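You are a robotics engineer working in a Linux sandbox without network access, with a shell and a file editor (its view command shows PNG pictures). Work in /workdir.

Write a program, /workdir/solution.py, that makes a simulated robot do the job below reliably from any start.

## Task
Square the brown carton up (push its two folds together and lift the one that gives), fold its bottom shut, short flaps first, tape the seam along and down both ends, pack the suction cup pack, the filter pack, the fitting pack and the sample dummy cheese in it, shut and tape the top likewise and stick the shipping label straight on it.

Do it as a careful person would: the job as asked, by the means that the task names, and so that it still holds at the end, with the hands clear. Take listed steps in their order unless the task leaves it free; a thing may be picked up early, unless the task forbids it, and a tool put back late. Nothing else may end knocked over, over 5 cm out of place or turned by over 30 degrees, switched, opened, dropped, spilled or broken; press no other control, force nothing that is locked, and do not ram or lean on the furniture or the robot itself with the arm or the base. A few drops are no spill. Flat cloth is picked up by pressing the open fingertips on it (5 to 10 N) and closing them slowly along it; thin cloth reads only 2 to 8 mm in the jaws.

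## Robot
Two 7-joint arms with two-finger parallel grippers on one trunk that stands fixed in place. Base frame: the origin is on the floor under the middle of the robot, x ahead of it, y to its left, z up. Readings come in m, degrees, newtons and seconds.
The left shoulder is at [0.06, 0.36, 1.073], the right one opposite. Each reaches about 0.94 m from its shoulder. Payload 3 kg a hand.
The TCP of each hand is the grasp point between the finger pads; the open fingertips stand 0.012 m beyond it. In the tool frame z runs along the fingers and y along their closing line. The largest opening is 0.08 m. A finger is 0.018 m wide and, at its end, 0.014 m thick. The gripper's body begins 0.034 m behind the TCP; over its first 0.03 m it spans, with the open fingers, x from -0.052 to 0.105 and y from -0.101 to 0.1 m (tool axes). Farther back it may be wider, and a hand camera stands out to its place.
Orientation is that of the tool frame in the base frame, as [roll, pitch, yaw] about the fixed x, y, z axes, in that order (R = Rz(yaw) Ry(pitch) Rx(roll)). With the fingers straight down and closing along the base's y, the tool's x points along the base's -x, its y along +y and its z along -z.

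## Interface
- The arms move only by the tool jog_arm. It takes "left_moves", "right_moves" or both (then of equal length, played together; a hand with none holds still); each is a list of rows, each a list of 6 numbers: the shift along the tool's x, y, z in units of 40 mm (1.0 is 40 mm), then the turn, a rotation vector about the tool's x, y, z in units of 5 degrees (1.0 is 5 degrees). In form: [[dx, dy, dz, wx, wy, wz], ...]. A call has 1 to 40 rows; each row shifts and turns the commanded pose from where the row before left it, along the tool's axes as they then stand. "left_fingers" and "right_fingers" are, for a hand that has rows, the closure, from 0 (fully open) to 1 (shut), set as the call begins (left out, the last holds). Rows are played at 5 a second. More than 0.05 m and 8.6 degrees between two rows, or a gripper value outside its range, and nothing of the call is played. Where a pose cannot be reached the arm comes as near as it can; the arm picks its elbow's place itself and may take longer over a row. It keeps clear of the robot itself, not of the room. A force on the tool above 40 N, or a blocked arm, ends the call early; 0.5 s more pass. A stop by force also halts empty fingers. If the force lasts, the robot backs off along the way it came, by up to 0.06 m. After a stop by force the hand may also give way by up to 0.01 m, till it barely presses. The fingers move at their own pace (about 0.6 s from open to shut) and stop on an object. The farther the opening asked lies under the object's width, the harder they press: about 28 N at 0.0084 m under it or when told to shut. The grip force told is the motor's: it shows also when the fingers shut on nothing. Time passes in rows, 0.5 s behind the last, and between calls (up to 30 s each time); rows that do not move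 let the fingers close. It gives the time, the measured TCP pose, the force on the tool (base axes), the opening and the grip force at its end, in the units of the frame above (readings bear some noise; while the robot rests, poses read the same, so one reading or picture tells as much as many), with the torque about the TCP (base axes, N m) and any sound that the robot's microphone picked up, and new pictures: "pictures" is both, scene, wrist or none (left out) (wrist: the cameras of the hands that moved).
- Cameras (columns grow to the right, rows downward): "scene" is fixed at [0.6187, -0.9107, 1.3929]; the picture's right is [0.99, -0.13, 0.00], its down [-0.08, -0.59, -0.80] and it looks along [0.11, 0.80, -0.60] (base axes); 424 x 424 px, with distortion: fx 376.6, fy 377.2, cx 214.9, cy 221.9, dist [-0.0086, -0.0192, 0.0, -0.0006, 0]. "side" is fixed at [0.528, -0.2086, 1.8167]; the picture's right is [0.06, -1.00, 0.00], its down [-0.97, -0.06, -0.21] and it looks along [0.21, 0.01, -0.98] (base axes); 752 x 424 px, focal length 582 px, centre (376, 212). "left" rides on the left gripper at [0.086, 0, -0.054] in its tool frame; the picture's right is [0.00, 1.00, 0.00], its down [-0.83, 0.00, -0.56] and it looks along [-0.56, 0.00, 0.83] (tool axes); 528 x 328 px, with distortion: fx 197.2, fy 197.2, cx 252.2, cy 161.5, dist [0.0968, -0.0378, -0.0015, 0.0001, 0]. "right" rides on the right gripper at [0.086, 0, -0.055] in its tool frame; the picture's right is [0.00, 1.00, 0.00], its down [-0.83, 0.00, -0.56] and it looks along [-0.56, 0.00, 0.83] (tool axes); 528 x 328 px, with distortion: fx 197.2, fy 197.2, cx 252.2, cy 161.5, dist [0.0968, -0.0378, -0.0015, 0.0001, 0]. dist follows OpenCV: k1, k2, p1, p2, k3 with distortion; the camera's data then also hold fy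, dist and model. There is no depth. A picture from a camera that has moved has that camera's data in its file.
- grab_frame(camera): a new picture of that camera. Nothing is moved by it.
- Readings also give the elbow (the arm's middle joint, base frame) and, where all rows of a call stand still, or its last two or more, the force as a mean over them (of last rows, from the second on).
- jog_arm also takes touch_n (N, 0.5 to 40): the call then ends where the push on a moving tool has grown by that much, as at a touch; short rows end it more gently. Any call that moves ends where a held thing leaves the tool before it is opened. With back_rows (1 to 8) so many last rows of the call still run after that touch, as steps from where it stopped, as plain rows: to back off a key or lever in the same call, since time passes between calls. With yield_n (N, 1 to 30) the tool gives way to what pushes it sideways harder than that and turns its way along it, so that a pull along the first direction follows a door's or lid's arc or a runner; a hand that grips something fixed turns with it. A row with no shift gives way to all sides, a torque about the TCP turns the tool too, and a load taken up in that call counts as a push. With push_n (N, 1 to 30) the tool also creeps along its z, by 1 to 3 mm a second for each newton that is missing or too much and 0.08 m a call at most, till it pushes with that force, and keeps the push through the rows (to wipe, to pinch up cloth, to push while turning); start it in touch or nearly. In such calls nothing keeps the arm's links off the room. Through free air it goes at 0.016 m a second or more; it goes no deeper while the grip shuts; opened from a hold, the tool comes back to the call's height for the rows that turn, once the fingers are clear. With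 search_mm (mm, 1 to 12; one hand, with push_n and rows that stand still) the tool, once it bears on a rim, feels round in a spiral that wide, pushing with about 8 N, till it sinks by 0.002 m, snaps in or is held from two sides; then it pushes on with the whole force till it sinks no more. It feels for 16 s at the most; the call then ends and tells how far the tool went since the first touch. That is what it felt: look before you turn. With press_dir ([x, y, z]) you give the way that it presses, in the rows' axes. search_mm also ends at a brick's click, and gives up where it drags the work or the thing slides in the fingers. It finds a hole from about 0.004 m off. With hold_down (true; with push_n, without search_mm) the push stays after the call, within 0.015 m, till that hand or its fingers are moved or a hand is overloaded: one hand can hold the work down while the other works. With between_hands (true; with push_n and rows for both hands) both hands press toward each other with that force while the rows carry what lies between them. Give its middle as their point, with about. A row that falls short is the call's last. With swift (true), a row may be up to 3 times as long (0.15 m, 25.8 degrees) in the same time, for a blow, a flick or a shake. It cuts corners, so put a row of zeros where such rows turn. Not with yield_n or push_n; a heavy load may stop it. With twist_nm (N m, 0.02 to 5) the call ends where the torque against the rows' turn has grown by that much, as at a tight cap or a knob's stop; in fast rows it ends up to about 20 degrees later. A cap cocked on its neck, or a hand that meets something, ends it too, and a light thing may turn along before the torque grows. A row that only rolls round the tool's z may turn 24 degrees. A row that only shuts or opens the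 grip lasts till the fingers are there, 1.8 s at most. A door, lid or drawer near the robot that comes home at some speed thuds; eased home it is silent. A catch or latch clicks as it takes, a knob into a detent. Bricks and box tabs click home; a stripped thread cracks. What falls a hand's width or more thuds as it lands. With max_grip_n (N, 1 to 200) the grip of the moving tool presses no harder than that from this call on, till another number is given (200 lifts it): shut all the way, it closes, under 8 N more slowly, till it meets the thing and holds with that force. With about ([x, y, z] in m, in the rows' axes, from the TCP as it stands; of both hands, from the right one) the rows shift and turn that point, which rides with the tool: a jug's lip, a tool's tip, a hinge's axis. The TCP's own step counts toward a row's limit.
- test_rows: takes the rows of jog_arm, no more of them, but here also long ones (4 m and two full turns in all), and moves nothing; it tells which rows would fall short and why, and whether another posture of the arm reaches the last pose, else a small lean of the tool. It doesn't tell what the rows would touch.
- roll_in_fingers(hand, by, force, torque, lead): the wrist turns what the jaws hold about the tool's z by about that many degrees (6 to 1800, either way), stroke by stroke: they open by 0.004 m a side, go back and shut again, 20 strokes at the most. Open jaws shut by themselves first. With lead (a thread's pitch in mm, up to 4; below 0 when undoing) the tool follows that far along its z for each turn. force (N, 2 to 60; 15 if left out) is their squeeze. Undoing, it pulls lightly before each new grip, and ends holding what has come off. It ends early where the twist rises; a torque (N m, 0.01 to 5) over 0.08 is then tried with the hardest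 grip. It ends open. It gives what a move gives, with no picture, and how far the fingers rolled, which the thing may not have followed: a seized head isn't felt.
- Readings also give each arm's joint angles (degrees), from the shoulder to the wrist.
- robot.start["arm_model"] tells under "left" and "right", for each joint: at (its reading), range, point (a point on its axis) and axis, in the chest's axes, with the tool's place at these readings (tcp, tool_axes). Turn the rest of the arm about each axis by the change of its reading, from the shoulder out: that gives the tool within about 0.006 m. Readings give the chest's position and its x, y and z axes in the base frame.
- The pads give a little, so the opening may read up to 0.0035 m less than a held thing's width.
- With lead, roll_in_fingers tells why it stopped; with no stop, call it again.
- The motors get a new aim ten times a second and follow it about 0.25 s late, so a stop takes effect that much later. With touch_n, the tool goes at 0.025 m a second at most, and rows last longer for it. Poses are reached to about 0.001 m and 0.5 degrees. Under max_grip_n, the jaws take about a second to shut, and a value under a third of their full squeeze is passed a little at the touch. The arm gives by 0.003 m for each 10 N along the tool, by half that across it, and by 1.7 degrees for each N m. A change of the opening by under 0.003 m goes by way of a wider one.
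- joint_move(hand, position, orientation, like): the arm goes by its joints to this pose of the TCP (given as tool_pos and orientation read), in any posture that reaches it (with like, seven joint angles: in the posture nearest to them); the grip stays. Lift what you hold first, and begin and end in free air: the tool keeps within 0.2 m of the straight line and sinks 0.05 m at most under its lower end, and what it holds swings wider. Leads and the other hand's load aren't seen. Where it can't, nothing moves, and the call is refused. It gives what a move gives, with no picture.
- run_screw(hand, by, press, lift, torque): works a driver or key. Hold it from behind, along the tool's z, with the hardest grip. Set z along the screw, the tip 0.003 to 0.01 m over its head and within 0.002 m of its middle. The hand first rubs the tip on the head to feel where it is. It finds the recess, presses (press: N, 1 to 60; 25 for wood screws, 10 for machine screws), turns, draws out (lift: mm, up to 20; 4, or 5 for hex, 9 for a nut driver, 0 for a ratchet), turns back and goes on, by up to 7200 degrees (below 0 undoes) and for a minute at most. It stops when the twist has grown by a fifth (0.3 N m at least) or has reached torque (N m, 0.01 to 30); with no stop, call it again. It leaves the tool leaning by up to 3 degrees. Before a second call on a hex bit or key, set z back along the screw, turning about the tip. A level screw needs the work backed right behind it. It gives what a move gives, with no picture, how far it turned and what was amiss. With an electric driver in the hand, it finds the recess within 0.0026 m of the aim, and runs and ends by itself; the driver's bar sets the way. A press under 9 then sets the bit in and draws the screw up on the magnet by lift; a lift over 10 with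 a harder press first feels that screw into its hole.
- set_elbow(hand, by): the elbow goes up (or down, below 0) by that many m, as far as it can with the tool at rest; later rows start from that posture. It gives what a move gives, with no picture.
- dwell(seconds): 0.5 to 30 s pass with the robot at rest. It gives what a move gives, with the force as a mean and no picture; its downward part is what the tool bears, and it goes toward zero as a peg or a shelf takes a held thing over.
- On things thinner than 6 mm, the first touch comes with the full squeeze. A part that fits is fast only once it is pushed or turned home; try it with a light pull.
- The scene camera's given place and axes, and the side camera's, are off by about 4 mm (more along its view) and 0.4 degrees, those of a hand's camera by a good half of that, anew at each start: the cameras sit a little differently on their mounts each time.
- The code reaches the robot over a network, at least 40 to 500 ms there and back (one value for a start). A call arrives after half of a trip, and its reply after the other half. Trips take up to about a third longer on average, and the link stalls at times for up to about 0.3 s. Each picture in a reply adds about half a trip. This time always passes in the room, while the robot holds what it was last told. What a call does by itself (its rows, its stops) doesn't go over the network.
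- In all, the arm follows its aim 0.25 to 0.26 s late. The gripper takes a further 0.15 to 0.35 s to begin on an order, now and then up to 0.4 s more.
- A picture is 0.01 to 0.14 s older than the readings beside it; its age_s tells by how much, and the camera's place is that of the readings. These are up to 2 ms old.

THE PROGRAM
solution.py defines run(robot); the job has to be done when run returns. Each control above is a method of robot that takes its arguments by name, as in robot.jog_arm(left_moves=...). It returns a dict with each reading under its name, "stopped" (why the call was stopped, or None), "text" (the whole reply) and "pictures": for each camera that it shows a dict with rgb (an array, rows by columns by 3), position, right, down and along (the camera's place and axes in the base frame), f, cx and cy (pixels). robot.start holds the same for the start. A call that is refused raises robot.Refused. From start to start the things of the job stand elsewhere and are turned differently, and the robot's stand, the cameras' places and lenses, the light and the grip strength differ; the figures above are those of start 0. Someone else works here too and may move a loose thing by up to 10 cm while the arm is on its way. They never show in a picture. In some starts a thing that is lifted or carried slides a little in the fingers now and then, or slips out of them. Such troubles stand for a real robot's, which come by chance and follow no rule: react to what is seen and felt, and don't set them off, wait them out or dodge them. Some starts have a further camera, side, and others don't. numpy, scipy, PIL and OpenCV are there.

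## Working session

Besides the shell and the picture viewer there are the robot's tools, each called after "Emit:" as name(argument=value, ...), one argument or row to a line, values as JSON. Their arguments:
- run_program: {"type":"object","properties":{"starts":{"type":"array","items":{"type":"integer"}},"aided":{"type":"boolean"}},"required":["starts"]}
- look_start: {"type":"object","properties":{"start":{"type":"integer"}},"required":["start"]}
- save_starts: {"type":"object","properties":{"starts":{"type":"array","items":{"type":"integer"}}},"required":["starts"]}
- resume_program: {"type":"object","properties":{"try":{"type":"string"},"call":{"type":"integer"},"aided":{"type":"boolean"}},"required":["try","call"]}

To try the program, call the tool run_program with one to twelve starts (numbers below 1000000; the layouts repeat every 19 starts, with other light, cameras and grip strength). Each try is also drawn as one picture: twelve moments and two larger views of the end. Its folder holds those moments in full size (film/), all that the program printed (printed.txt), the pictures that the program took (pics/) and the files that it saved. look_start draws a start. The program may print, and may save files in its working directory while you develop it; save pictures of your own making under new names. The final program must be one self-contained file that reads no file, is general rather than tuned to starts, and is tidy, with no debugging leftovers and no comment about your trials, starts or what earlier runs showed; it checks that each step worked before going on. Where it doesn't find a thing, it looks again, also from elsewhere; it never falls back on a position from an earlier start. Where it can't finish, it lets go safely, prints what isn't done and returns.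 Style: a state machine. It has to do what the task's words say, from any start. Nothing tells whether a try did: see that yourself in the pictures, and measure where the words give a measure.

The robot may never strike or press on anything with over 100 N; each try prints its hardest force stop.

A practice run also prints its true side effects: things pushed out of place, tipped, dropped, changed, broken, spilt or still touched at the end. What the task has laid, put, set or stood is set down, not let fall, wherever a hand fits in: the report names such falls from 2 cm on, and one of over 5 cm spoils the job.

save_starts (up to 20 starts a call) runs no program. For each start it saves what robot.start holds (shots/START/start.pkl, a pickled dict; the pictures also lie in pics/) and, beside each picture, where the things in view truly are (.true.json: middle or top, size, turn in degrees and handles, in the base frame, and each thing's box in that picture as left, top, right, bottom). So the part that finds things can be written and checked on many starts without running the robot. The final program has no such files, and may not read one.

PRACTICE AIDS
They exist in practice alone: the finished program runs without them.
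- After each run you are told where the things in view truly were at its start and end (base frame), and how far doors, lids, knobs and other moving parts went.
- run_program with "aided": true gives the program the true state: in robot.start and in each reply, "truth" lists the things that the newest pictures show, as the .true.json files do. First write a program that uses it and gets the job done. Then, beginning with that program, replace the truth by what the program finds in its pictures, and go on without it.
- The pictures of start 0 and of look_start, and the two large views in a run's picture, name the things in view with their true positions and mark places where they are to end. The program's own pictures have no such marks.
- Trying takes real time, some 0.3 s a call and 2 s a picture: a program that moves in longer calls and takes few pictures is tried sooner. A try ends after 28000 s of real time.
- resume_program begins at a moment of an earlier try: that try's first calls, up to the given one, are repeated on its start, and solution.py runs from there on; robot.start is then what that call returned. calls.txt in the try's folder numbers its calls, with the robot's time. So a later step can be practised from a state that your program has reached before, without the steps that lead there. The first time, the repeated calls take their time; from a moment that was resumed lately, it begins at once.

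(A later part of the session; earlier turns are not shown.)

```bash
cd /workdir; awk '/STATE lay_straight/,0' runs/052_start73/log.txt | sed -E 's/ w0\.[0-9]+//g' | cut -c1-150 | grep -v "look\|STATE" | head -32; for s in 61 76; do grep -B5 "PRINT fold_short" runs/052_start$s/log.txt | cut -c1-330; done; for s in 59 71 60; do grep -B7 -A9 "jaws read 0.000" runs/052_start$s/log.txt | grep "find\|pick\|PRINT"| sed -E 's/ q\[[^]]*\]//g' | cut -c1-200; done
```

```text
# 36 travel:1111 t=74 L[0.664 0.180 1.081] F[0 -1 -0] q[10 24 7 82 1 89 16]
# 37 travel:1111 t=76 R[0.708 -0.292 0.985] F[-0 -0 0] q[6 32 -0 83 2 80 5]
    find brown carton at 0.702 -0.289 yaw -118 score 1.23 err -0.8 0.2 mm 0.0 deg
# 39 travel:1111 t=80 R[0.701 -0.286 0.775] F[-1 0 2] q[10 42 -3 104 4 34 32]
# 40 lay_straight:1327 t=81 R[0.700 -0.287 0.765] F[0 -0 1] q[10 43 -3 103 4 34 32] STOP touch
# 41 lay_straight:1329 t=84 R[0.700 -0.287 0.764] F[-4 -0 10] q[10 43 -4 103 4 34 32]
# 42 lay_straight:1333 t=89 R[0.656 -0.279 0.765] F[4 1 12] q[5 38 2 114 -4 27 8]
# 43 lay_straight:1334 t=90 R[0.653 -0.280 0.808] F[0 -1 0] q[4 32 3 116 -3 32 7]
# 44 travel:1111 t=92 R[0.657 -0.278 0.983] F[-0 1 0] q[4 23 4 98 0 74 8]
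    find brown carton at 0.673 -0.284 yaw -105 score 1.23 err 0.1 -0.2 mm -0.7 deg
# 46 travel:1111 t=96 R[0.674 -0.285 0.774] F[1 0 -0] q[6 39 1 110 -1 31 22]
# 47 lay_straight:1327 t=98 R[0.674 -0.285 0.765] F[0 -0 0] q[6 40 1 110 -1 30 22] STOP touch
# 48 lay_straight:1329 t=100 R[0.675 -0.285 0.765] F[-2 -0 10] q[6 40 0 110 -1 30 22]
# 49 lay_straight:1333 t=104 R[0.659 -0.280 0.765] F[4 -1 9] q[4 38 4 113 -5 28 10]
# 50 lay_straight:1334 t=105 R[0.658 -0.278 0.810] F[0 0 -0] q[3 32 4 115 -4 33 9]
# 51 travel:1111 t=106 R[0.656 -0.282 0.981] F[-0 -0 -0] q[2 23 6 99 -0 73 7]
    find brown carton at 0.668 -0.281 yaw -101 score 1.25 err 0.0 -0.1 mm -0.7 deg
# 53 travel:1111 t=110 R[0.670 -0.280 0.778] F[2 -0 1] q[5 38 2 111 -3 32 21]
# 54 lay_straight:1327 t=112 R[0.668 -0.282 0.765] F[-0 0 0] q[5 39 2 111 -3 30 21] STOP touch
# 55 lay_straight:1329 t=114 R[0.668 -0.282 0.765] F[-4 0 10] q[5 40 2 111 -3 30 21]
# 56 lay_straight:1333 t=117 R[0.658 -0.281 0.765] F[3 2 9] q[3 38 5 114 -6 28 11]
# 57 lay_straight:1334 t=118 R[0.654 -0.282 0.807] F[1 -0 -1] q[2 32 6 116 -5 32 10]
# 58 travel:1111 t=120 R[0.659 -0.278 0.985] F[1 0 0] q[1 23 7 98 -1 74 9]
    find brown carton at 0.662 -0.280 yaw -97 score 1.23 err -1.9 0.4 mm -0.3 deg
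# 60 travel:1111 t=124 R[0.663 -0.278 0.775] F[-1 1 0] q[4 38 4 112 -5 30 18]
# 61 lay_straight:1327 t=125 R[0.662 -0.281 0.765] F[-0 1 1] q[4 39 4 112 -5 29 18] STOP touch
# 62 lay_straight:1329 t=128 R[0.662 -0.281 0.764] F[-2 0 11] q[4 39 3 112 -5 29 18]
# 63 lay_straight:1333 t=131 R[0.657 -0.280 0.765] F[1 1 10] q[2 38 5 114 -7 28 12]
# 64 lay_straight:1334 t=132 R[0.653 -0.279 0.806] F[0 -0 -0] q[2 32 6 116 -6 32 11]
# 65 travel:1111 t=134 R[0.660 -0.282 0.984] F[1 -1 0] q[0 24 7 97 -1 75 8]
    find brown carton at 0.662 -0.281 yaw -97 score 1.23 err -0.2 -0.4 mm -0.7 deg
# 67 travel:1111 t=138 R[0.660 -0.280 0.778] F[0 -0 0] q[3 37 4 114 -5 30 18]
# 68 fold_short_flaps:1471 t=200 L[0.616 -0.209 0.913] F[2 -1 4] w0.0560 q[90 62 -54 87 13 22 56] R[0.763 -0.208 0.913] F[-5 1 5] w0.0558 q[6 40 8 84 -6 57 15]
# 69 wait:265 t=202 L[0.616 -0.209 0.913] F[2 -0 5] w0.0560 q[90 62 -54 87 13 22 56] R[0.763 -0.208 0.912] F[-6 0 4] w0.0558 q[6 40 8 83 -6 57 15]
# 70 look scene ['fold_short_flaps', '_logged_wait']
    truth [0.692, -0.286, 0.864] 1.0 90 bb=-53 bw=91 fb=-55 lb=110 lt=0 lw=89 rb=111 rt=0 rw=89
# 71 fold_short_flaps:1475 t=205 L[0.547 -0.209 0.961] F[0 1 -1] w0.0560 q[103 54 -60 99 10 24 58] R[0.821 -0.209 0.997] F[-0 -0 -0] w0.0558 q[7 51 7 53 -6 77 13] >>left hand out of reach, approached as far as the arm can: row 11 (row 11: the arm would meet the other arm; short by 0.009 m and 0.0 degrees)
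PRINT fold_short_flaps: a pose was out of reach
# 104 fold_short_flaps:1471 t=294 L[0.615 -0.210 0.913] F[3 0 4] w0.0563 q[81 54 -42 87 -14 22 72] R[0.764 -0.210 0.913] F[-5 0 5] w0.0556 q[5 40 9 83 -7 57 16]
# 105 wait:265 t=297 L[0.615 -0.210 0.912] F[2 0 4] w0.0563 q[81 54 -42 87 -14 22 72] R[0.764 -0.210 0.913] F[-5 0 5] w0.0556 q[5 40 9 83 -7 57 16]
# 106 look scene ['fold_short_flaps', '_logged_wait']
    truth [0.692, -0.285, 0.864] 0.0 90 bb=-55 bw=90 fb=-55 lb=111 lt=0 lw=90 rb=111 rt=0 rw=90
# 107 fold_short_flaps:1475 t=300 L[0.549 -0.211 0.960] F[-0 -1 0] w0.0563 q[92 45 -47 98 -17 25 76] R[0.821 -0.211 0.997] F[0 -0 0] w0.0556 q[7 50 8 53 -7 77 14] >>left hand out of reach, approached as far as the arm can: row 11 (row 11: the arm would meet the other arm; short by 0.012 m and 0.0 degrees)
PRINT fold_short_flaps: a pose was out of reach
    find sample dummy cheese at 0.708 0.059 yaw 0 score 0.81 err 0.0 0.0 mm 13.0 deg
# 220 pick:1269 t=654 R[0.708 0.060 0.767] F[-1 1 -0] w0.0001
PRINT pack: the right hand's jaws read 0.000 m instead of 0.050 m
    find sample dummy cheese NONE
    find filter pack at 0.666 -0.033 yaw 58 score 0.79 err 0.0 1.0 mm 0.3 deg
# 16 pick:1269 t=35 L[0.666 -0.033 0.771] F[0 0 1] w0.0000
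PRINT clear_room: the left hand's jaws read 0.000 m instead of 0.042 m
    find filter pack at 0.648 -0.113 yaw 57 score 0.78 err 0.0 1.0 mm -0.3 deg
    find filter pack at 0.685 -0.067 yaw 40 score 0.82 err -0.0 -0.0 mm 1.0 deg
# 16 pick:1269 t=42 L[0.685 -0.067 0.771] F[-0 -0 -0] w0.0000
PRINT clear_room: the left hand's jaws read 0.000 m instead of 0.042 m
    find filter pack at 0.604 -0.072 yaw 35 score 0.78 err 0.0 1.0 mm 0.0 deg
```

```bash
cd /workdir; ls; wc -l src/*
```

```text
__pycache__
build.py
camu.py
e0.py
e1.py
exp_square.py
k1.py
kin.py
l.sh
layouts.py
lg.sh
lib0.py
mont.py
pics
runs
shots
solution.py
src
src_bak_0200
src_bak_2330
start0
v
vt.py
    48 src/dev0.py
   103 src/dev1.py
   266 src/p1_arms.py
   125 src/p2_shot.py
   181 src/p3_find.py
    61 src/p4_box.py
   313 src/p5_plan.py
   923 src/p6_job.py
    23 src/t1.py
  2043 total
```

```bash
cd /workdir; cat src/p1_arms.py src/p2_shot.py
```

```text
"""Squares up a flat carton, shuts and tapes its bottom, packs it, shuts and tapes its top and labels it.

The job is a state machine (class Job). Lengths are in metres, angles in degrees, forces in newtons,
and all places are in the base frame.
"""
import re
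from collections import Counter
from copy import copy
from functools import partial
from typing import NamedTuple

import cv2
import numpy as np
from scipy.optimize import least_squares
from scipy.spatial.transform import Rotation

X, Y, Z = np.eye(3)
HANDS = ("left", "right")
SIDE = {"left": 1, "right": -1}
OTHER = {"left": "right", "right": "left"}
OPENING = 0.08
TIP = 0.012
LABEL_ASIDE = -0.03


class Setback(Exception):
    """A step did not work out."""


# ---------------------------------------------------------------- geometry

def sin(angle):
    return np.sin(np.radians(angle))


def cos(angle):
    return np.cos(np.radians(angle))


def norm(v):
    return float(np.linalg.norm(v))


def unit(v):
    return np.asarray(v, float) / norm(v)


def rot(axis, angle):
    return Rotation.from_rotvec(unit(axis) * np.radians(angle)).as_matrix()


def heading(angle):
    return np.array([cos(angle), sin(angle), 0.0])


def azimuth(v):
    return np.degrees(np.arctan2(v[..., 1], v[..., 0]))


def wrap(angle, period=360.0):
    return (angle + period / 2) % period - period / 2


def at_height(p, z):
    return np.array([p[0], p[1], z], float)


def frame(z, x_hint):
    """Tool axes with the fingers along z and the camera's side (x) as near to x_hint as can be."""
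    z = unit(z)
    x = unit(x_hint - z * (x_hint @ z))
    return np.column_stack([x, np.cross(z, x), z])


class Pose(NamedTuple):
    """A TCP's place and its tool axes (as columns), or a stack of them."""
    p: np.ndarray
    R: np.ndarray

    def shifted(self, d):
        return Pose(self.p + d, self.R)

    def up(self, h):
        return self.shifted(h * Z)

    def at_height(self, z):
        return Pose(at_height(self.p, z), self.R)

    def turned(self, R, about):
        return Pose(about + R @ (self.p - about), R @ self.R)

    @property
    def tip(self):
        return self.p + TIP * self.R[:, 2]


def stack(poses):
    return Pose(np.array([pose.p for pose in poses]), np.array([pose.R for pose in poses]))


def pointing(tip, way, dip):
    """Fingertips at tip, pointing along the level direction way and dipped, the camera behind or below."""
    z = way * cos(dip) - Z * sin(dip)
    return Pose(tip - TIP * z, frame(z, -way * sin(dip) - Z * cos(dip)))


# ---------------------------------------------------------------- arms

class Arms:
    """Moves the two arms along lists of poses and keeps their newest readings."""

    STRETCH, WRIST_OFFSET, HAND_LENGTH = 0.712, 0.088, 0.21
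    ROLL_RANGE = (-209.0, 119.0)

    def __init__(self, robot):
        self.robot = robot
        self.reply = robot.start
        self.heard = []
        chest = np.array(robot.start["chest position"])
        self.shoulder = {h: chest + np.array([0.06, 0.36 * SIDE[h], 0.0]) for h in HANDS}
        self.aim = {h: self.pose(h) for h in HANDS}

    def pose(self, hand):
        R = Rotation.from_euler("xyz", self.reply[hand + "_orientation"], degrees=True).as_matrix()
        return Pose(np.array(self.reply[hand + "_tool_pos"], float), R)

    def force(self, hand):
        return np.array(self.reply[hand + "_contact_force"], float)

    def width(self, hand):
        return self.reply[hand + "_grip_width"]

    def joints(self, hand):
        return np.array(self.reply[hand + "_joint angles"], float)

    def slack(self, hand, pose):
        """How much farther the arm could stretch in this pose."""
        z = pose.R[..., 2]
        d = pose.p - self.HAND_LENGTH * z - self.shoulder[hand]
        along = np.sum(d * z, axis=-1)
        return self.STRETCH - np.hypot(np.sqrt(np.sum(d * d, axis=-1) - along ** 2) - self.WRIST_OFFSET, along)

    def within_reach(self, hand, pose):
        """The pose, drawn in toward the shoulder if the arm would fall short of it."""
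        while self.slack(hand, pose) < 0.006:
            pose = pose.shifted(0.003 * unit(self.shoulder[hand] + 0.2 * pose.R[:, 2] - pose.p))
        return pose

    def _roll(self, hand, pose):
        """About the angle that the arm's last joint takes."""
        x, z = pose.R[..., 0], pose.R[..., 2]
        spin = azimuth(x + z * x[..., 2:] / (1 - z[..., 2:]))
        middle = np.mean(self.ROLL_RANGE)
        return middle + wrap(SIDE[hand] * (spin - 180 - azimuth(pose.p - self.shoulder[hand])) - middle)

    def roll_margin(self, hand, pose):
        roll = self._roll(hand, pose)
        return np.minimum(roll - self.ROLL_RANGE[0], self.ROLL_RANGE[1] - roll)

    @staticmethod
    def _lean(pose):
        """The rotation vector that takes fingers from straight down to this pose's direction."""
        axis = np.cross(-Z, pose.R[:, 2])
        return unit(axis) * np.arctan2(norm(axis), -pose.R[2, 2]) if norm(axis) > 1e-9 else np.zeros(3)

    def _between(self, hand, a, b, f):
        """A pose part of the way from a to b, turning the way round that the wrist allows."""
        p = a.p + (b.p - a.p) * f
        turn = Rotation.from_matrix(a.R.T @ b.R)
        if turn.magnitude() < 0.6:
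            return Pose(p, a.R @ Rotation.from_rotvec(turn.as_rotvec() * f).as_matrix())
        roll = (1 - f) * self._roll(hand, a) + f * self._roll(hand, b)
        spin = SIDE[hand] * roll + 180 + azimuth(p - self.shoulder[hand])
        lean = Rotation.from_rotvec((1 - f) * self._lean(a) + f * self._lean(b)).as_matrix()
        return Pose(p, lean @ frame(-Z, heading(spin)))

    def _rows_needed(self, hand, a, b, step, turn):
        axes = [self._between(hand, a, b, f).R for f in np.linspace(0, 1, 9)]
        angle = 8 * max(np.degrees(Rotation.from_matrix(r.T @ s).magnitude()) for r, s in zip(axes, axes[1:]))
        return max(1, int(np.ceil(max(norm(b.p - a.p) / step, angle / turn) - 0.02)))

    @staticmethod
    def _rows(start, poses):
        rows = []
        for a, b in zip([start] + poses, poses):
            turn = np.degrees(Rotation.from_matrix(a.R.T @ b.R).as_rotvec())
            rows.append([float(v) for v in (*(a.R.T @ (b.p - a.p) / 0.04), *(turn / 5))])
        return rows

    def _take(self, reply):
        self.reply = reply
        for line in reply["text"].splitlines():
            if line.startswith("heard:"):
                self.heard += [sound.strip() for sound in line[6:].split(",")]

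    def move(self, left=None, right=None, step=0.035, turn=7.5, lf=None, rf=None, spare=3, **options):
        """Moves through the given poses, both hands in step. True if a touch that was asked for ended it."""
        ways = {h: [w] if isinstance(w, Pose) else list(w) for h, w in zip(HANDS, (left, right)) if w is not None}
        paths = {h: [self.aim[h]] for h in ways}
        for i in range(max(len(w) for w in ways.values())):
            legs = {h: (paths[h][-1], w[min(i, len(w) - 1)]) for h, w in ways.items()}
            count = max(self._rows_needed(h, *leg, step, turn) for h, leg in legs.items())
            for h, leg in legs.items():
                paths[h] += [self._between(h, *leg, j / count) for j in range(1, count + 1)]
        for hand, closure in zip(HANDS, (lf, rf)):
            if closure is not None:
                options[hand + "_fingers"] = float(closure)
        for first in range(1, len(next(iter(paths.values()))), 40):
            part = {h: path[first:first + 40] for h, path in paths.items()}
            rows = {h + "_moves": self._rows(self.aim[h], poses) for h, poses in part.items()}
            self._take(self.robot.jog_arm(**rows, **options))
            stopped, short = self.reply["stopped"], "out of reach" in self.reply["text"]
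            for h, poses in part.items():
                adrift = stopped or short or "push_n" in options or norm(self.force(h)) < 2
                self.aim[h] = self.pose(h) if adrift else poses[-1]
            if stopped and "touch_n" in options and "as was asked" in stopped:
                return True
            if stopped:
                raise Setback(stopped)
            if short:
                rest = {h: path[first + self._nearly_reached(spare):] for h, path in paths.items()}
                return all(rest.values()) and self.move(**rest, step=step, turn=turn, spare=spare - 1, **options)
        return False

    def _nearly_reached(self, spare):
        """The number of the row that fell short, if it did so by so little that the move can go on."""
        misses = re.findall(r"row (\d+):.*?short by ([\d.]+) m and ([\d.]+) deg", self.reply["text"])
        if not spare or not misses or any(float(shift) > 0.008 or float(turn) > 4 for _, shift, turn in misses):
            raise Setback("a pose was out of reach")
        return max(int(row) for row, _, _ in misses)

    def go(self, hand, way, closure=None, **options):
        return self.move(**{hand: way, hand[0] + "f": closure}, **options)

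    def true_up(self, *hands):
        """Lets the next move start from the measured pose, which takes out what the arm was off by."""
        for hand in hands:
            self.aim[hand] = self.pose(hand)

    def grip(self, hand, closure, **options):
        self.go(hand, [self.aim[hand]] * 4, closure, **options)
        return self.width(hand)

    def press(self, hand, force, rows=8, toward=-Z, to=None, **options):
        """Presses with this force, standing still or moving on to the given poses."""
        way = [float(v) for v in self.aim[hand].R.T @ toward]
        self.go(hand, to or [self.aim[hand]] * rows, push_n=force, press_dir=way, **options)

    def wound(self, hand):
        q = self.joints(hand)
        return q[1] < 0 or abs(q[0]) > 55 or abs(q[2]) > 40 or abs(q[4]) > 100

    def swing_to(self, hand, pose):
        """Goes to a pose by the joints, into the posture with the elbow up and nothing wound."""
        first = -SIDE[hand] * azimuth(pose.p - self.shoulder[hand])
        like = [float(first), 25.0, 0.0, 95.0, 0.0, 55.0, float(self._roll(hand, pose))]
        orientation = Rotation.from_matrix(pose.R).as_euler("xyz", degrees=True)
        self._take(self.robot.joint_move(hand=hand, position=[float(v) for v in pose.p],
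                                         orientation=[float(v) for v in orientation], like=like))
        self.aim[hand] = self.pose(hand)
        if self.reply["stopped"]:
            raise Setback(self.reply["stopped"])

    def wait(self, seconds):
        self._take(self.robot.dwell(seconds=seconds))


# ---------------------------------------------------------------- pictures

def level_grid(centre, half, pitch):
    """Points of a level grid, x growing along its rows and y along its columns."""
    xs, ys = (pitch * np.arange(-round(h / pitch), round(h / pitch) + 1) for h in half)
    return np.asarray(centre, float) + xs[None, :, None] * X + ys[:, None, None] * Y


class Shot:
    """A picture from a hand's camera, white-balanced on the wooden table top."""

    WOOD = np.array([200.0, 152.0, 95.0])
    # log(red / green), log(blue / green) and how far they may stray
    TINTS = {"wood": (0.27, -0.45, 0.17), "plain": (0.0, -0.06, 0.25), "green": (-0.55, -0.4, 0.42),
             "blue": (-0.42, 0.42, 0.42), "orange": (0.56, -1.1, 0.42)}

    # The camera's drawn place and axes in the tool frame, and the outline (right, down; mm) that it would see
    # of an open finger's black pad at PAD_DEPTH.
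    PLACE, AXES = np.array([0.0857, 0.0, -0.0546]), np.array([[0, 1, 0], [-0.827, 0, -0.562], [-0.562, 0, 0.827]])
    PAD = np.array([(48.3, 26.9), (37.9, 27.1), (37.4, 29.0), (37.9, 30.9), (36.3, 31.5), (35.8, 34.6), (36.4, 40.2),
                    (39.2, 42.6), (38.4, 44.7), (40.5, 51.0), (49.1, 51.3), (54.8, 40.9), (56.0, 40.7)])
    PAD_DEPTH = 0.095

    def __init__(self, picture, tool, mount=(0.0, 0.0, 0.0)):
        """mount: how far the camera sits from its drawn place, along its own axes."""
        self.mount = np.asarray(mount, float)
        self.eye = tool.p + tool.R @ (self.PLACE + self.mount @ self.AXES)
        self.axes = np.array([picture[k] for k in ("right", "down", "along")], float)
        self.focal = np.array([picture["f"], picture.get("fy", picture["f"])], float)
        self.centre = np.array([picture["cx"], picture["cy"]], float) - 0.5
        self.distortion = list(picture.get("dist", [0.0] * 5))
        self.rgb = np.asarray(picture["rgb"], np.float32)
        self.seen = self._beside_fingers()
        self.colour = self.rgb
        self._maps = {}

    def _lens(self, local):
        depth = np.maximum(local[..., 2], 1e-3)
        x, y = local[..., 0] / depth, local[..., 1] / depth
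        k1, k2, p1, p2, k3 = self.distortion
        r = np.minimum(x * x + y * y, 2.6)
        radial = 1 + k1 * r + k2 * r * r + k3 * r ** 3
        bent = [x * radial + 2 * p1 * x * y + p2 * (r + 2 * x * x), y * radial + p1 * (r + 2 * y * y) + 2 * p2 * x * y]
        return np.stack(bent, -1) * self.focal + self.centre

    def pixels(self, points):
        return self._lens((np.asarray(points, float) - self.eye) @ self.axes.T)

    def _beside_fingers(self):
        """1 where the picture is not hidden by the hand's own open fingers."""
        seen = np.ones(self.rgb.shape[:2], np.float32)
        outlines = [[(0.036, 0.015), (0.058, 0.015), (0.036, -0.012), (0.062, -0.012)],
                    [(0.04, -0.005), (0.06, -0.005), (0.05, -0.05), (0.1, -0.05)]]
        for side in (1, -1):
            for outline in outlines:
                corners = np.array([(x, side * y, z) for x in (-0.012, 0.012) for y, z in outline])
                pixels = self._lens((corners - self.PLACE) @ self.AXES.T - self.mount)
                cv2.fillConvexPoly(seen, cv2.convexHull(np.round(pixels).astype(np.int32)), 0)
        return seen

    def _pad(self, side, mount):
        return self._lens(np.column_stack([self.PAD * (side, 1) / 1000, [self.PAD_DEPTH] * len(self.PAD)]) - mount)

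    def find_mount(self, other):
        """Where the camera really sits, from where the open fingers' pads show in this picture and another."""
        def slopes(image):
            image = cv2.GaussianBlur(image.astype(np.float32), (0, 0), 1.0)
            return np.dstack([cv2.Sobel(image, cv2.CV_32F, 1, 0), cv2.Sobel(image, cv2.CV_32F, 0, 1)])

        picture = slopes(np.sqrt(np.maximum(self.rgb, other.rgb).mean(axis=2)))
        mount = np.zeros(3)
        for reach in (24, 5):
            middles = []
            for side in (1, -1):
                outline = self._pad(side, mount)
                corner = np.floor(outline.min(axis=0)).astype(int) - 5
                width, height = np.ceil(outline.max(axis=0)).astype(int) + 6 - corner
                drawn = np.ones((8 * height, 8 * width), np.float32)
                cv2.fillPoly(drawn, [np.round(8 * (outline - corner) + 3.5).astype(np.int32)], 0)
                window = picture[corner[1] - reach:, corner[0] - reach:][:height + 2 * reach, :width + 2 * reach]
                match = cv2.matchTemplate(window, slopes(cv2.resize(drawn, (width, height), interpolation=cv2.INTER_AREA)),
                                          cv2.TM_CCORR)
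                peak = cv2.minMaxLoc(cv2.resize(match, None, fx=8, fy=8, interpolation=cv2.INTER_CUBIC))[3]
                middles.append(outline.mean(axis=0) + (np.array(peak) - 3.5) / 8 - reach)
            mount = least_squares(lambda m: np.ravel([self._pad(side, m).mean(axis=0) - middle for side, middle
                                                      in zip((1, -1), middles)]), mount, x_scale=0.001).x
        return mount

    def sample(self, image, points):
        """The image's values at these points in space (an array of rows by columns by 3); 0 outside."""
        uv = np.clip(self.pixels(points), -9, 9999).astype(np.float32)
        return cv2.remap(image, uv[..., 0], uv[..., 1], cv2.INTER_LINEAR, borderValue=0)

    def wood(self, table):
        """The colour that this picture gives the table top."""
        points = level_grid((0.74, -0.23, table), (0.16, 0.47), 0.005)
        rgb = self.sample(self.rgb, points)[self.sample(self.seen, points) > 0.99]
        warm = (rgb[:, 0] > 1.05 * rgb[:, 1]) & (rgb[:, 1] > 1.15 * rgb[:, 2]) & (rgb[:, 1] > 50)
        return np.median(rgb[warm], axis=0) if warm.sum() > 200 else self.WOOD

    def balance(self, wood):
        self.colour = self.rgb * (self.WOOD / wood).astype(np.float32)
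        return self

    def map(self, name):
        """How much, from 0 to 1, each pixel is of this kind."""
        if name not in self._maps:
            logs = np.log(cv2.GaussianBlur(self.colour, (0, 0), 0.5) + 4)
            grey = logs.mean(axis=2)
            if name in self.TINTS:
                red, blue, spread = self.TINTS[name]
                stray = np.hypot(logs[..., 0] - logs[..., 1] - red, logs[..., 2] - logs[..., 1] - blue)
                kind = np.exp(-(stray / spread) ** 4) * np.clip((grey - np.log(22)) / 0.5, 0, 1)
            elif name == "white":
                kind = self.map("plain") * np.clip((np.exp(grey) - 70) / 90, 0, 1)
            elif name == "black":
                kind = np.clip((110 - np.exp(logs[..., 0])) / 40, 0, 1) * (1 - self.map("wood"))
            else:
                around = cv2.morphologyEx(grey, cv2.MORPH_CLOSE, np.ones((9, 9), np.uint8))
                on_card = np.clip(3 * cv2.blur(self.map("wood"), (17, 17)) - 1.2, 0, 1)
                kind = np.clip((around - grey - 0.06) / 0.4, 0, 1) * on_card
            self._maps[name] = (kind * self.seen).astype(np.float32)
        return self._maps[name]
```

```bash
cd /workdir; cat src/p3_find.py src/p4_box.py
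```

```text
# ---------------------------------------------------------------- finding things that lie on the table

class Place(NamedTuple):
    """Where a thing lies: its middle on the table top and the heading of its long axis."""
    p: np.ndarray
    yaw: float
    score: float = 0.0

    @property
    def along(self):
        return heading(self.yaw)

    @property
    def across(self):
        return heading(self.yaw + 90)

    def at(self, a, b=0.0, h=0.0):
        return self.p + a * self.along + b * self.across + h * Z

    def outside(self, points, half):
        """How far these points are outside a rectangle with these half sides round the thing."""
        d = np.asarray(points)[..., :2] - self.p[:2]
        a, b = np.abs(d @ self.along[:2]) - half[0], np.abs(d @ self.across[:2]) - half[1]
        return np.hypot(np.maximum(a, 0), np.maximum(b, 0)) + np.minimum(np.maximum(a, b), 0)


class Stencil:
    """Draws soft-edged shapes, in a thing's own axes, on a level grid."""

    def __init__(self, reach, pitch, yaw):
        grid = level_grid((0, 0, 0), (reach, reach), pitch)
        self.a, self.b, self.pitch = grid @ heading(yaw), grid @ heading(yaw + 90), pitch

    def box(self, half_a, half_b, a=0.0, b=0.0):
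        inside = [np.clip(0.5 + (half - np.abs(d)) / self.pitch, 0, 1) for half, d in
                  ((half_a, self.a - a), (half_b, self.b - b))]
        return inside[0] * inside[1]

    def disc(self, radius):
        return np.clip(0.5 + (radius - np.hypot(self.a, self.b)) / self.pitch, 0, 1)


class Pattern(NamedTuple):
    """How a thing looks from above: draw gives (kind of pixel, weight, shape) for its parts."""
    height: float
    reach: float
    yaws: tuple
    least: float
    draw: object

    def _best(self, shot, centre, half, pitch, yaws):
        rim = round(self.reach / pitch) * pitch
        half = [round(h / pitch) * pitch for h in half]
        grid, views, scores = level_grid(centre + self.height * Z, np.add(half, rim), pitch), {}, []
        for yaw in yaws:
            kernels = {}
            for kind, weight, shape in self.draw(Stencil(self.reach, pitch, yaw)):
                kernels[kind] = kernels.get(kind, 0) + weight * shape / shape.sum()
            for kind in kernels.keys() - views.keys():
                views[kind] = shot.sample(shot.map(kind), grid)
            score = sum(cv2.matchTemplate(views[kind], kernel.astype(np.float32), cv2.TM_CCORR)
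                        for kind, kernel in kernels.items())
            _, top, _, (column, row) = cv2.minMaxLoc(score)
            scores.append(Place(centre + (column * pitch - half[0]) * X + (row * pitch - half[1]) * Y, yaw, top))
        return max(scores, key=lambda place: place.score)

    def find(self, shots, centre, half, yaws=None):
        """The best match in these pictures within half (x, y) of centre, or None."""
        first, last, step = yaws or self.yaws
        coarse = [(self._best(shot, centre, half, 0.003, np.arange(first, last + 1e-6, step)), shot) for shot in shots]
        place, shot = max(coarse, key=lambda pair: pair[0].score)
        spread = np.linspace(-step, step, 13) if last > first else [0]
        place = self._best(shot, place.p, (0.007, 0.007), 0.001, place.yaw + np.array(spread))
        return place if place.score >= self.least else None


class Item(NamedTuple):
    """A thing to pack: its look, and how far below its top and aside of its middle it is held for that."""
    name: str
    size: tuple
    pattern: Pattern
    depth: float
    aside: float

    @property
    def half(self):
        return self.size[0] / 2, self.size[1] / 2

    @property
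    def spans(self):
        return [(-half, half) for half in self.half]

    @property
    def round(self):
        return self.size[0] == self.size[1]


def pack(name, size, tint, depth):
    """A coloured box with a white label on its top."""
    def draw(s):
        label = s.box(0.45 * size[0], 0.29 * size[1])
        border = s.box(size[0] / 2, size[1] / 2) - label
        around = s.box(size[0] / 2 + 0.03, size[1] / 2 + 0.03) - s.box(size[0] / 2 + 0.02, size[1] / 2 + 0.02)
        return [(tint, 0.5, border), ("plain", -0.5, border), ("plain", 0.5, label), (tint, -0.5, label),
                ("wood", -0.15, label), ("plain", -0.2, around)]
    return Item(name, size, Pattern(size[2], 0.075, (0, 170, 10), 0.42, draw), depth, 0.006)


def draw_cheese(s):
    sticker, rind = s.disc(0.015), s.disc(0.021) - s.disc(0.015)
    return [("blue", 0.55, sticker), ("blue", -0.5, rind), ("plain", 0.45, rind),
            ("blue", -0.8, s.disc(0.04) - s.disc(0.024))]


def draw_flat_carton(s):
    slots = s.box(0.003, 0.037, -0.0305, 0.085) + s.box(0.003, 0.037, -0.0305, -0.085)
    lettering = s.box(0.076, 0.008, 0.0745, 0.008)
    sheet = s.box(0.17, 0.115)
    return [("line", 1.0, slots), ("line", 1.0, lettering), ("line", -2.0, sheet), ("wood", 0.3, sheet),
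            ("line", -0.5, s.box(0.003, 0.035, -0.0305))]


def draw_label(s):
    paper = s.box(0.057, 0.038)
    margin, around = paper - s.box(0.049, 0.032), s.box(0.065, 0.046) - paper
    return [("white", 0.2, paper), ("white", 0.5, margin), ("white", -0.6, around)]


def draw_label_on_feeder(s):
    return draw_label(s) + [("black", 0.3, s.box(0.047, 0.052, 0.02) - s.box(0.047, 0.04, 0.02))]


def draw_label_end(s):
    paper = s.box(0.028, 0.038)
    margin, around = paper - s.box(0.028, 0.031, -0.007), s.box(0.032, 0.046, 0.004) - paper
    return [("white", 0.2, paper), ("white", 0.5, margin), ("white", -0.6, around)]


def draw_hub(s):
    hub, roll = s.disc(0.037), s.disc(0.053) - s.disc(0.039)
    return [("blue", 0.55, hub), ("blue", -0.5, roll), ("orange", 0.45, roll)]


def draw_handle(s):
    handle = s.box(0.058, 0.012)
    return [("blue", 1.0, handle), ("blue", -0.8, s.box(0.07, 0.03, -0.012) - s.box(0.06, 0.012, -0.002))]


CHEESE = Pattern(0.036, 0.042, (0, 0, 1), 0.42, draw_cheese)
ITEMS = (pack("suction cup pack", (0.075, 0.046, 0.036), "green", 0.01),
         pack("filter pack", (0.062, 0.042, 0.040), "blue", 0.011),
         pack("fitting pack", (0.070, 0.044, 0.028), "orange", 0.015),
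         Item("sample dummy cheese", (0.05, 0.05, 0.036), CHEESE, 0.02, 0.0))
FLAT_CARTON = Pattern(0.011, 0.21, (-170, -10, 4), 0.98, draw_flat_carton)
LABEL = Pattern(0.075, 0.09, (-80, 80, 8), 0.5, draw_label_on_feeder)
LABEL_END = Pattern(0.008, 0.065, (-32, 32, 4), 0.33, draw_label_end)
STUCK_LABEL = Pattern(0.003, 0.085, (-90, 84, 6), 0.35, draw_label)
HUB = Pattern(0.056, 0.055, (0, 0, 1), 0.45, draw_hub)
HANDLE = Pattern(0.04, 0.09, (-60, 60, 6), 0.4, draw_handle)


def find_gun(shots, centre, half):
    """The tape gun: the middle of its handle and the heading from there to its head."""
    hub = HUB.find(shots, centre, half)
    handle = hub and HANDLE.find(shots, hub.p - 0.11 * X, (0.06, 0.11))
    if not handle or abs(norm(hub.p - handle.p) - 0.13) > 0.025:
        return None
    gun = Place(hub.p, azimuth(hub.p - handle.p) - 12)
    return Place(gun.at(-0.128, -0.027), gun.yaw, hub.score)


def find_roller(shot, expected, across):
    """How far to the left of its expected place the taped roller hangs, seen from along the seam; or None."""
    steps = 0.001 * np.arange(-100, 101)
    grid = expected + steps[None, :, None] * across + steps[60:140, None, None] * Z
    kernel = np.full((32, 76), -1.0, np.float32)
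    kernel[10:, 14:-14] = 1
    match = cv2.matchTemplate(shot.sample(shot.map("orange"), grid), kernel / kernel.clip(0).sum(), cv2.TM_CCORR)
    _, score, _, (column, _) = cv2.minMaxLoc(match)
    return steps[column + 38] - 0.0005 if score > 0.45 else None


# ---------------------------------------------------------------- finding the standing carton

class Edge(NamedTuple):
    """A pair of level edges of the carton: along its seam or not, how far off its middle, and above its rim."""
    lengthwise: bool
    offset: float
    height: float

    def points(self, yaw, skew):
        along, across = heading(yaw)[:2], heading(yaw + 90 + skew)[:2]
        run, aside = (0.098 * along, across) if self.lengthwise else (0.068 * across, along)
        return np.vstack([np.linspace(-1, 1, 15)[:, None] * run + side * self.offset * aside for side in (1, -1)])

    def contrast(self, shot, grid, yaw, skew):
        """How much each point of a level grid, raised to this edge's height, looks like such an edge."""
        view = cv2.GaussianBlur(np.log(shot.sample(shot.colour, grid + self.height * Z) + 8), (0, 0), 0.9)
        normal = heading(yaw + 90 if self.lengthwise else yaw + skew)
        slope = sum(cv2.Sobel(view, cv2.CV_32F, *order) * float(part) for order, part in zip(((1, 0), (0, 1)), normal))
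        slope = np.sqrt(np.mean(slope ** 2, axis=2)) / 8
        seen = cv2.erode(shot.sample(shot.seen, grid + self.height * Z), np.ones((7, 7), np.uint8))
        return slope / (slope + 0.03) * seen


# What shows of the carton from above, by the state of the flaps that are uppermost.
RIM_EDGES = (Edge(True, 0.0775, 0.001), Edge(False, 0.107, 0.0))
OUTLINES = {"up": (Edge(True, 0.0765, 0.076), Edge(False, 0.1065, 0.072)),
            "spread": (Edge(True, 0.075, 0.0), Edge(False, 0.1065, 0.072)),
            "folding": RIM_EDGES, "shut": (*RIM_EDGES, Edge(True, 0.0, 0.002)), "taped": RIM_EDGES}


def find_box(shot, box, skew, flaps, reach):
    """The carton within reach of where it was, and by how much it is out of square; the place holds the score."""
    edges, half = OUTLINES[flaps], round(0.17 + reach, 3)
    grid = level_grid(box.p, (half, half), 0.001)
    maps = [edge.contrast(shot, grid, box.yaw, skew) for edge in edges]
    best = 0.0, np.zeros(2), box.yaw, skew
    for span, step, turns, turn, blur in ((reach, 0.004, 3 + int(40 * reach), 2.5, 3.0), (0.005, 0.001, 3, 0.8, 1.8),
                                          (0.0012, 0.0004, 3, 0.25, 1.5)):
        blurred = [cv2.GaussianBlur(image, (0, 0), blur) for image in maps]
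        shifts = level_grid((*best[1], 0), (span, span), step).reshape(-1, 3)[:, :2]
        doubt = 0.08 * np.linalg.norm(shifts, axis=1) / reach
        steps, found = turn * np.arange(-turns, turns + 1), []
        for yaw in best[2] + steps:
            for shear in best[3] + 1.6 * steps if flaps == "up" else [skew]:
                cells = [(1000 * (shifts[:, None] + edge.points(yaw, shear) + half)).astype(np.float32) for edge in edges]
                score = np.mean([cv2.remap(image, cell, None, cv2.INTER_LINEAR).mean(axis=1)
                                 for image, cell in zip(blurred, cells)], axis=0)
                i = np.argmax(score - doubt)
                found.append((score[i] - doubt[i], shifts[i], yaw, shear, score[i]))
        best = max(found, key=lambda option: option[0])
    _, shift, yaw, shear, score = best
    return Place(box.p + (*shift, 0), float(yaw), float(score)), float(shear)


def tape_contrast(shot, box, stations):
    """How much deeper than the card beside it the seam's colour is at each of these places (along, up)."""
    rgb = shot.sample(shot.colour, [[box.at(a, b, h) for b in np.linspace(-0.05, 0.05, 21)] for a, h in stations]) + 4
    depth = np.log(rgb[..., 0] / rgb[..., 2])
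    return depth[:, 8:13].mean(axis=1) - depth[:, [0, 1, 2, -3, -2, -1]].mean(axis=1)
```

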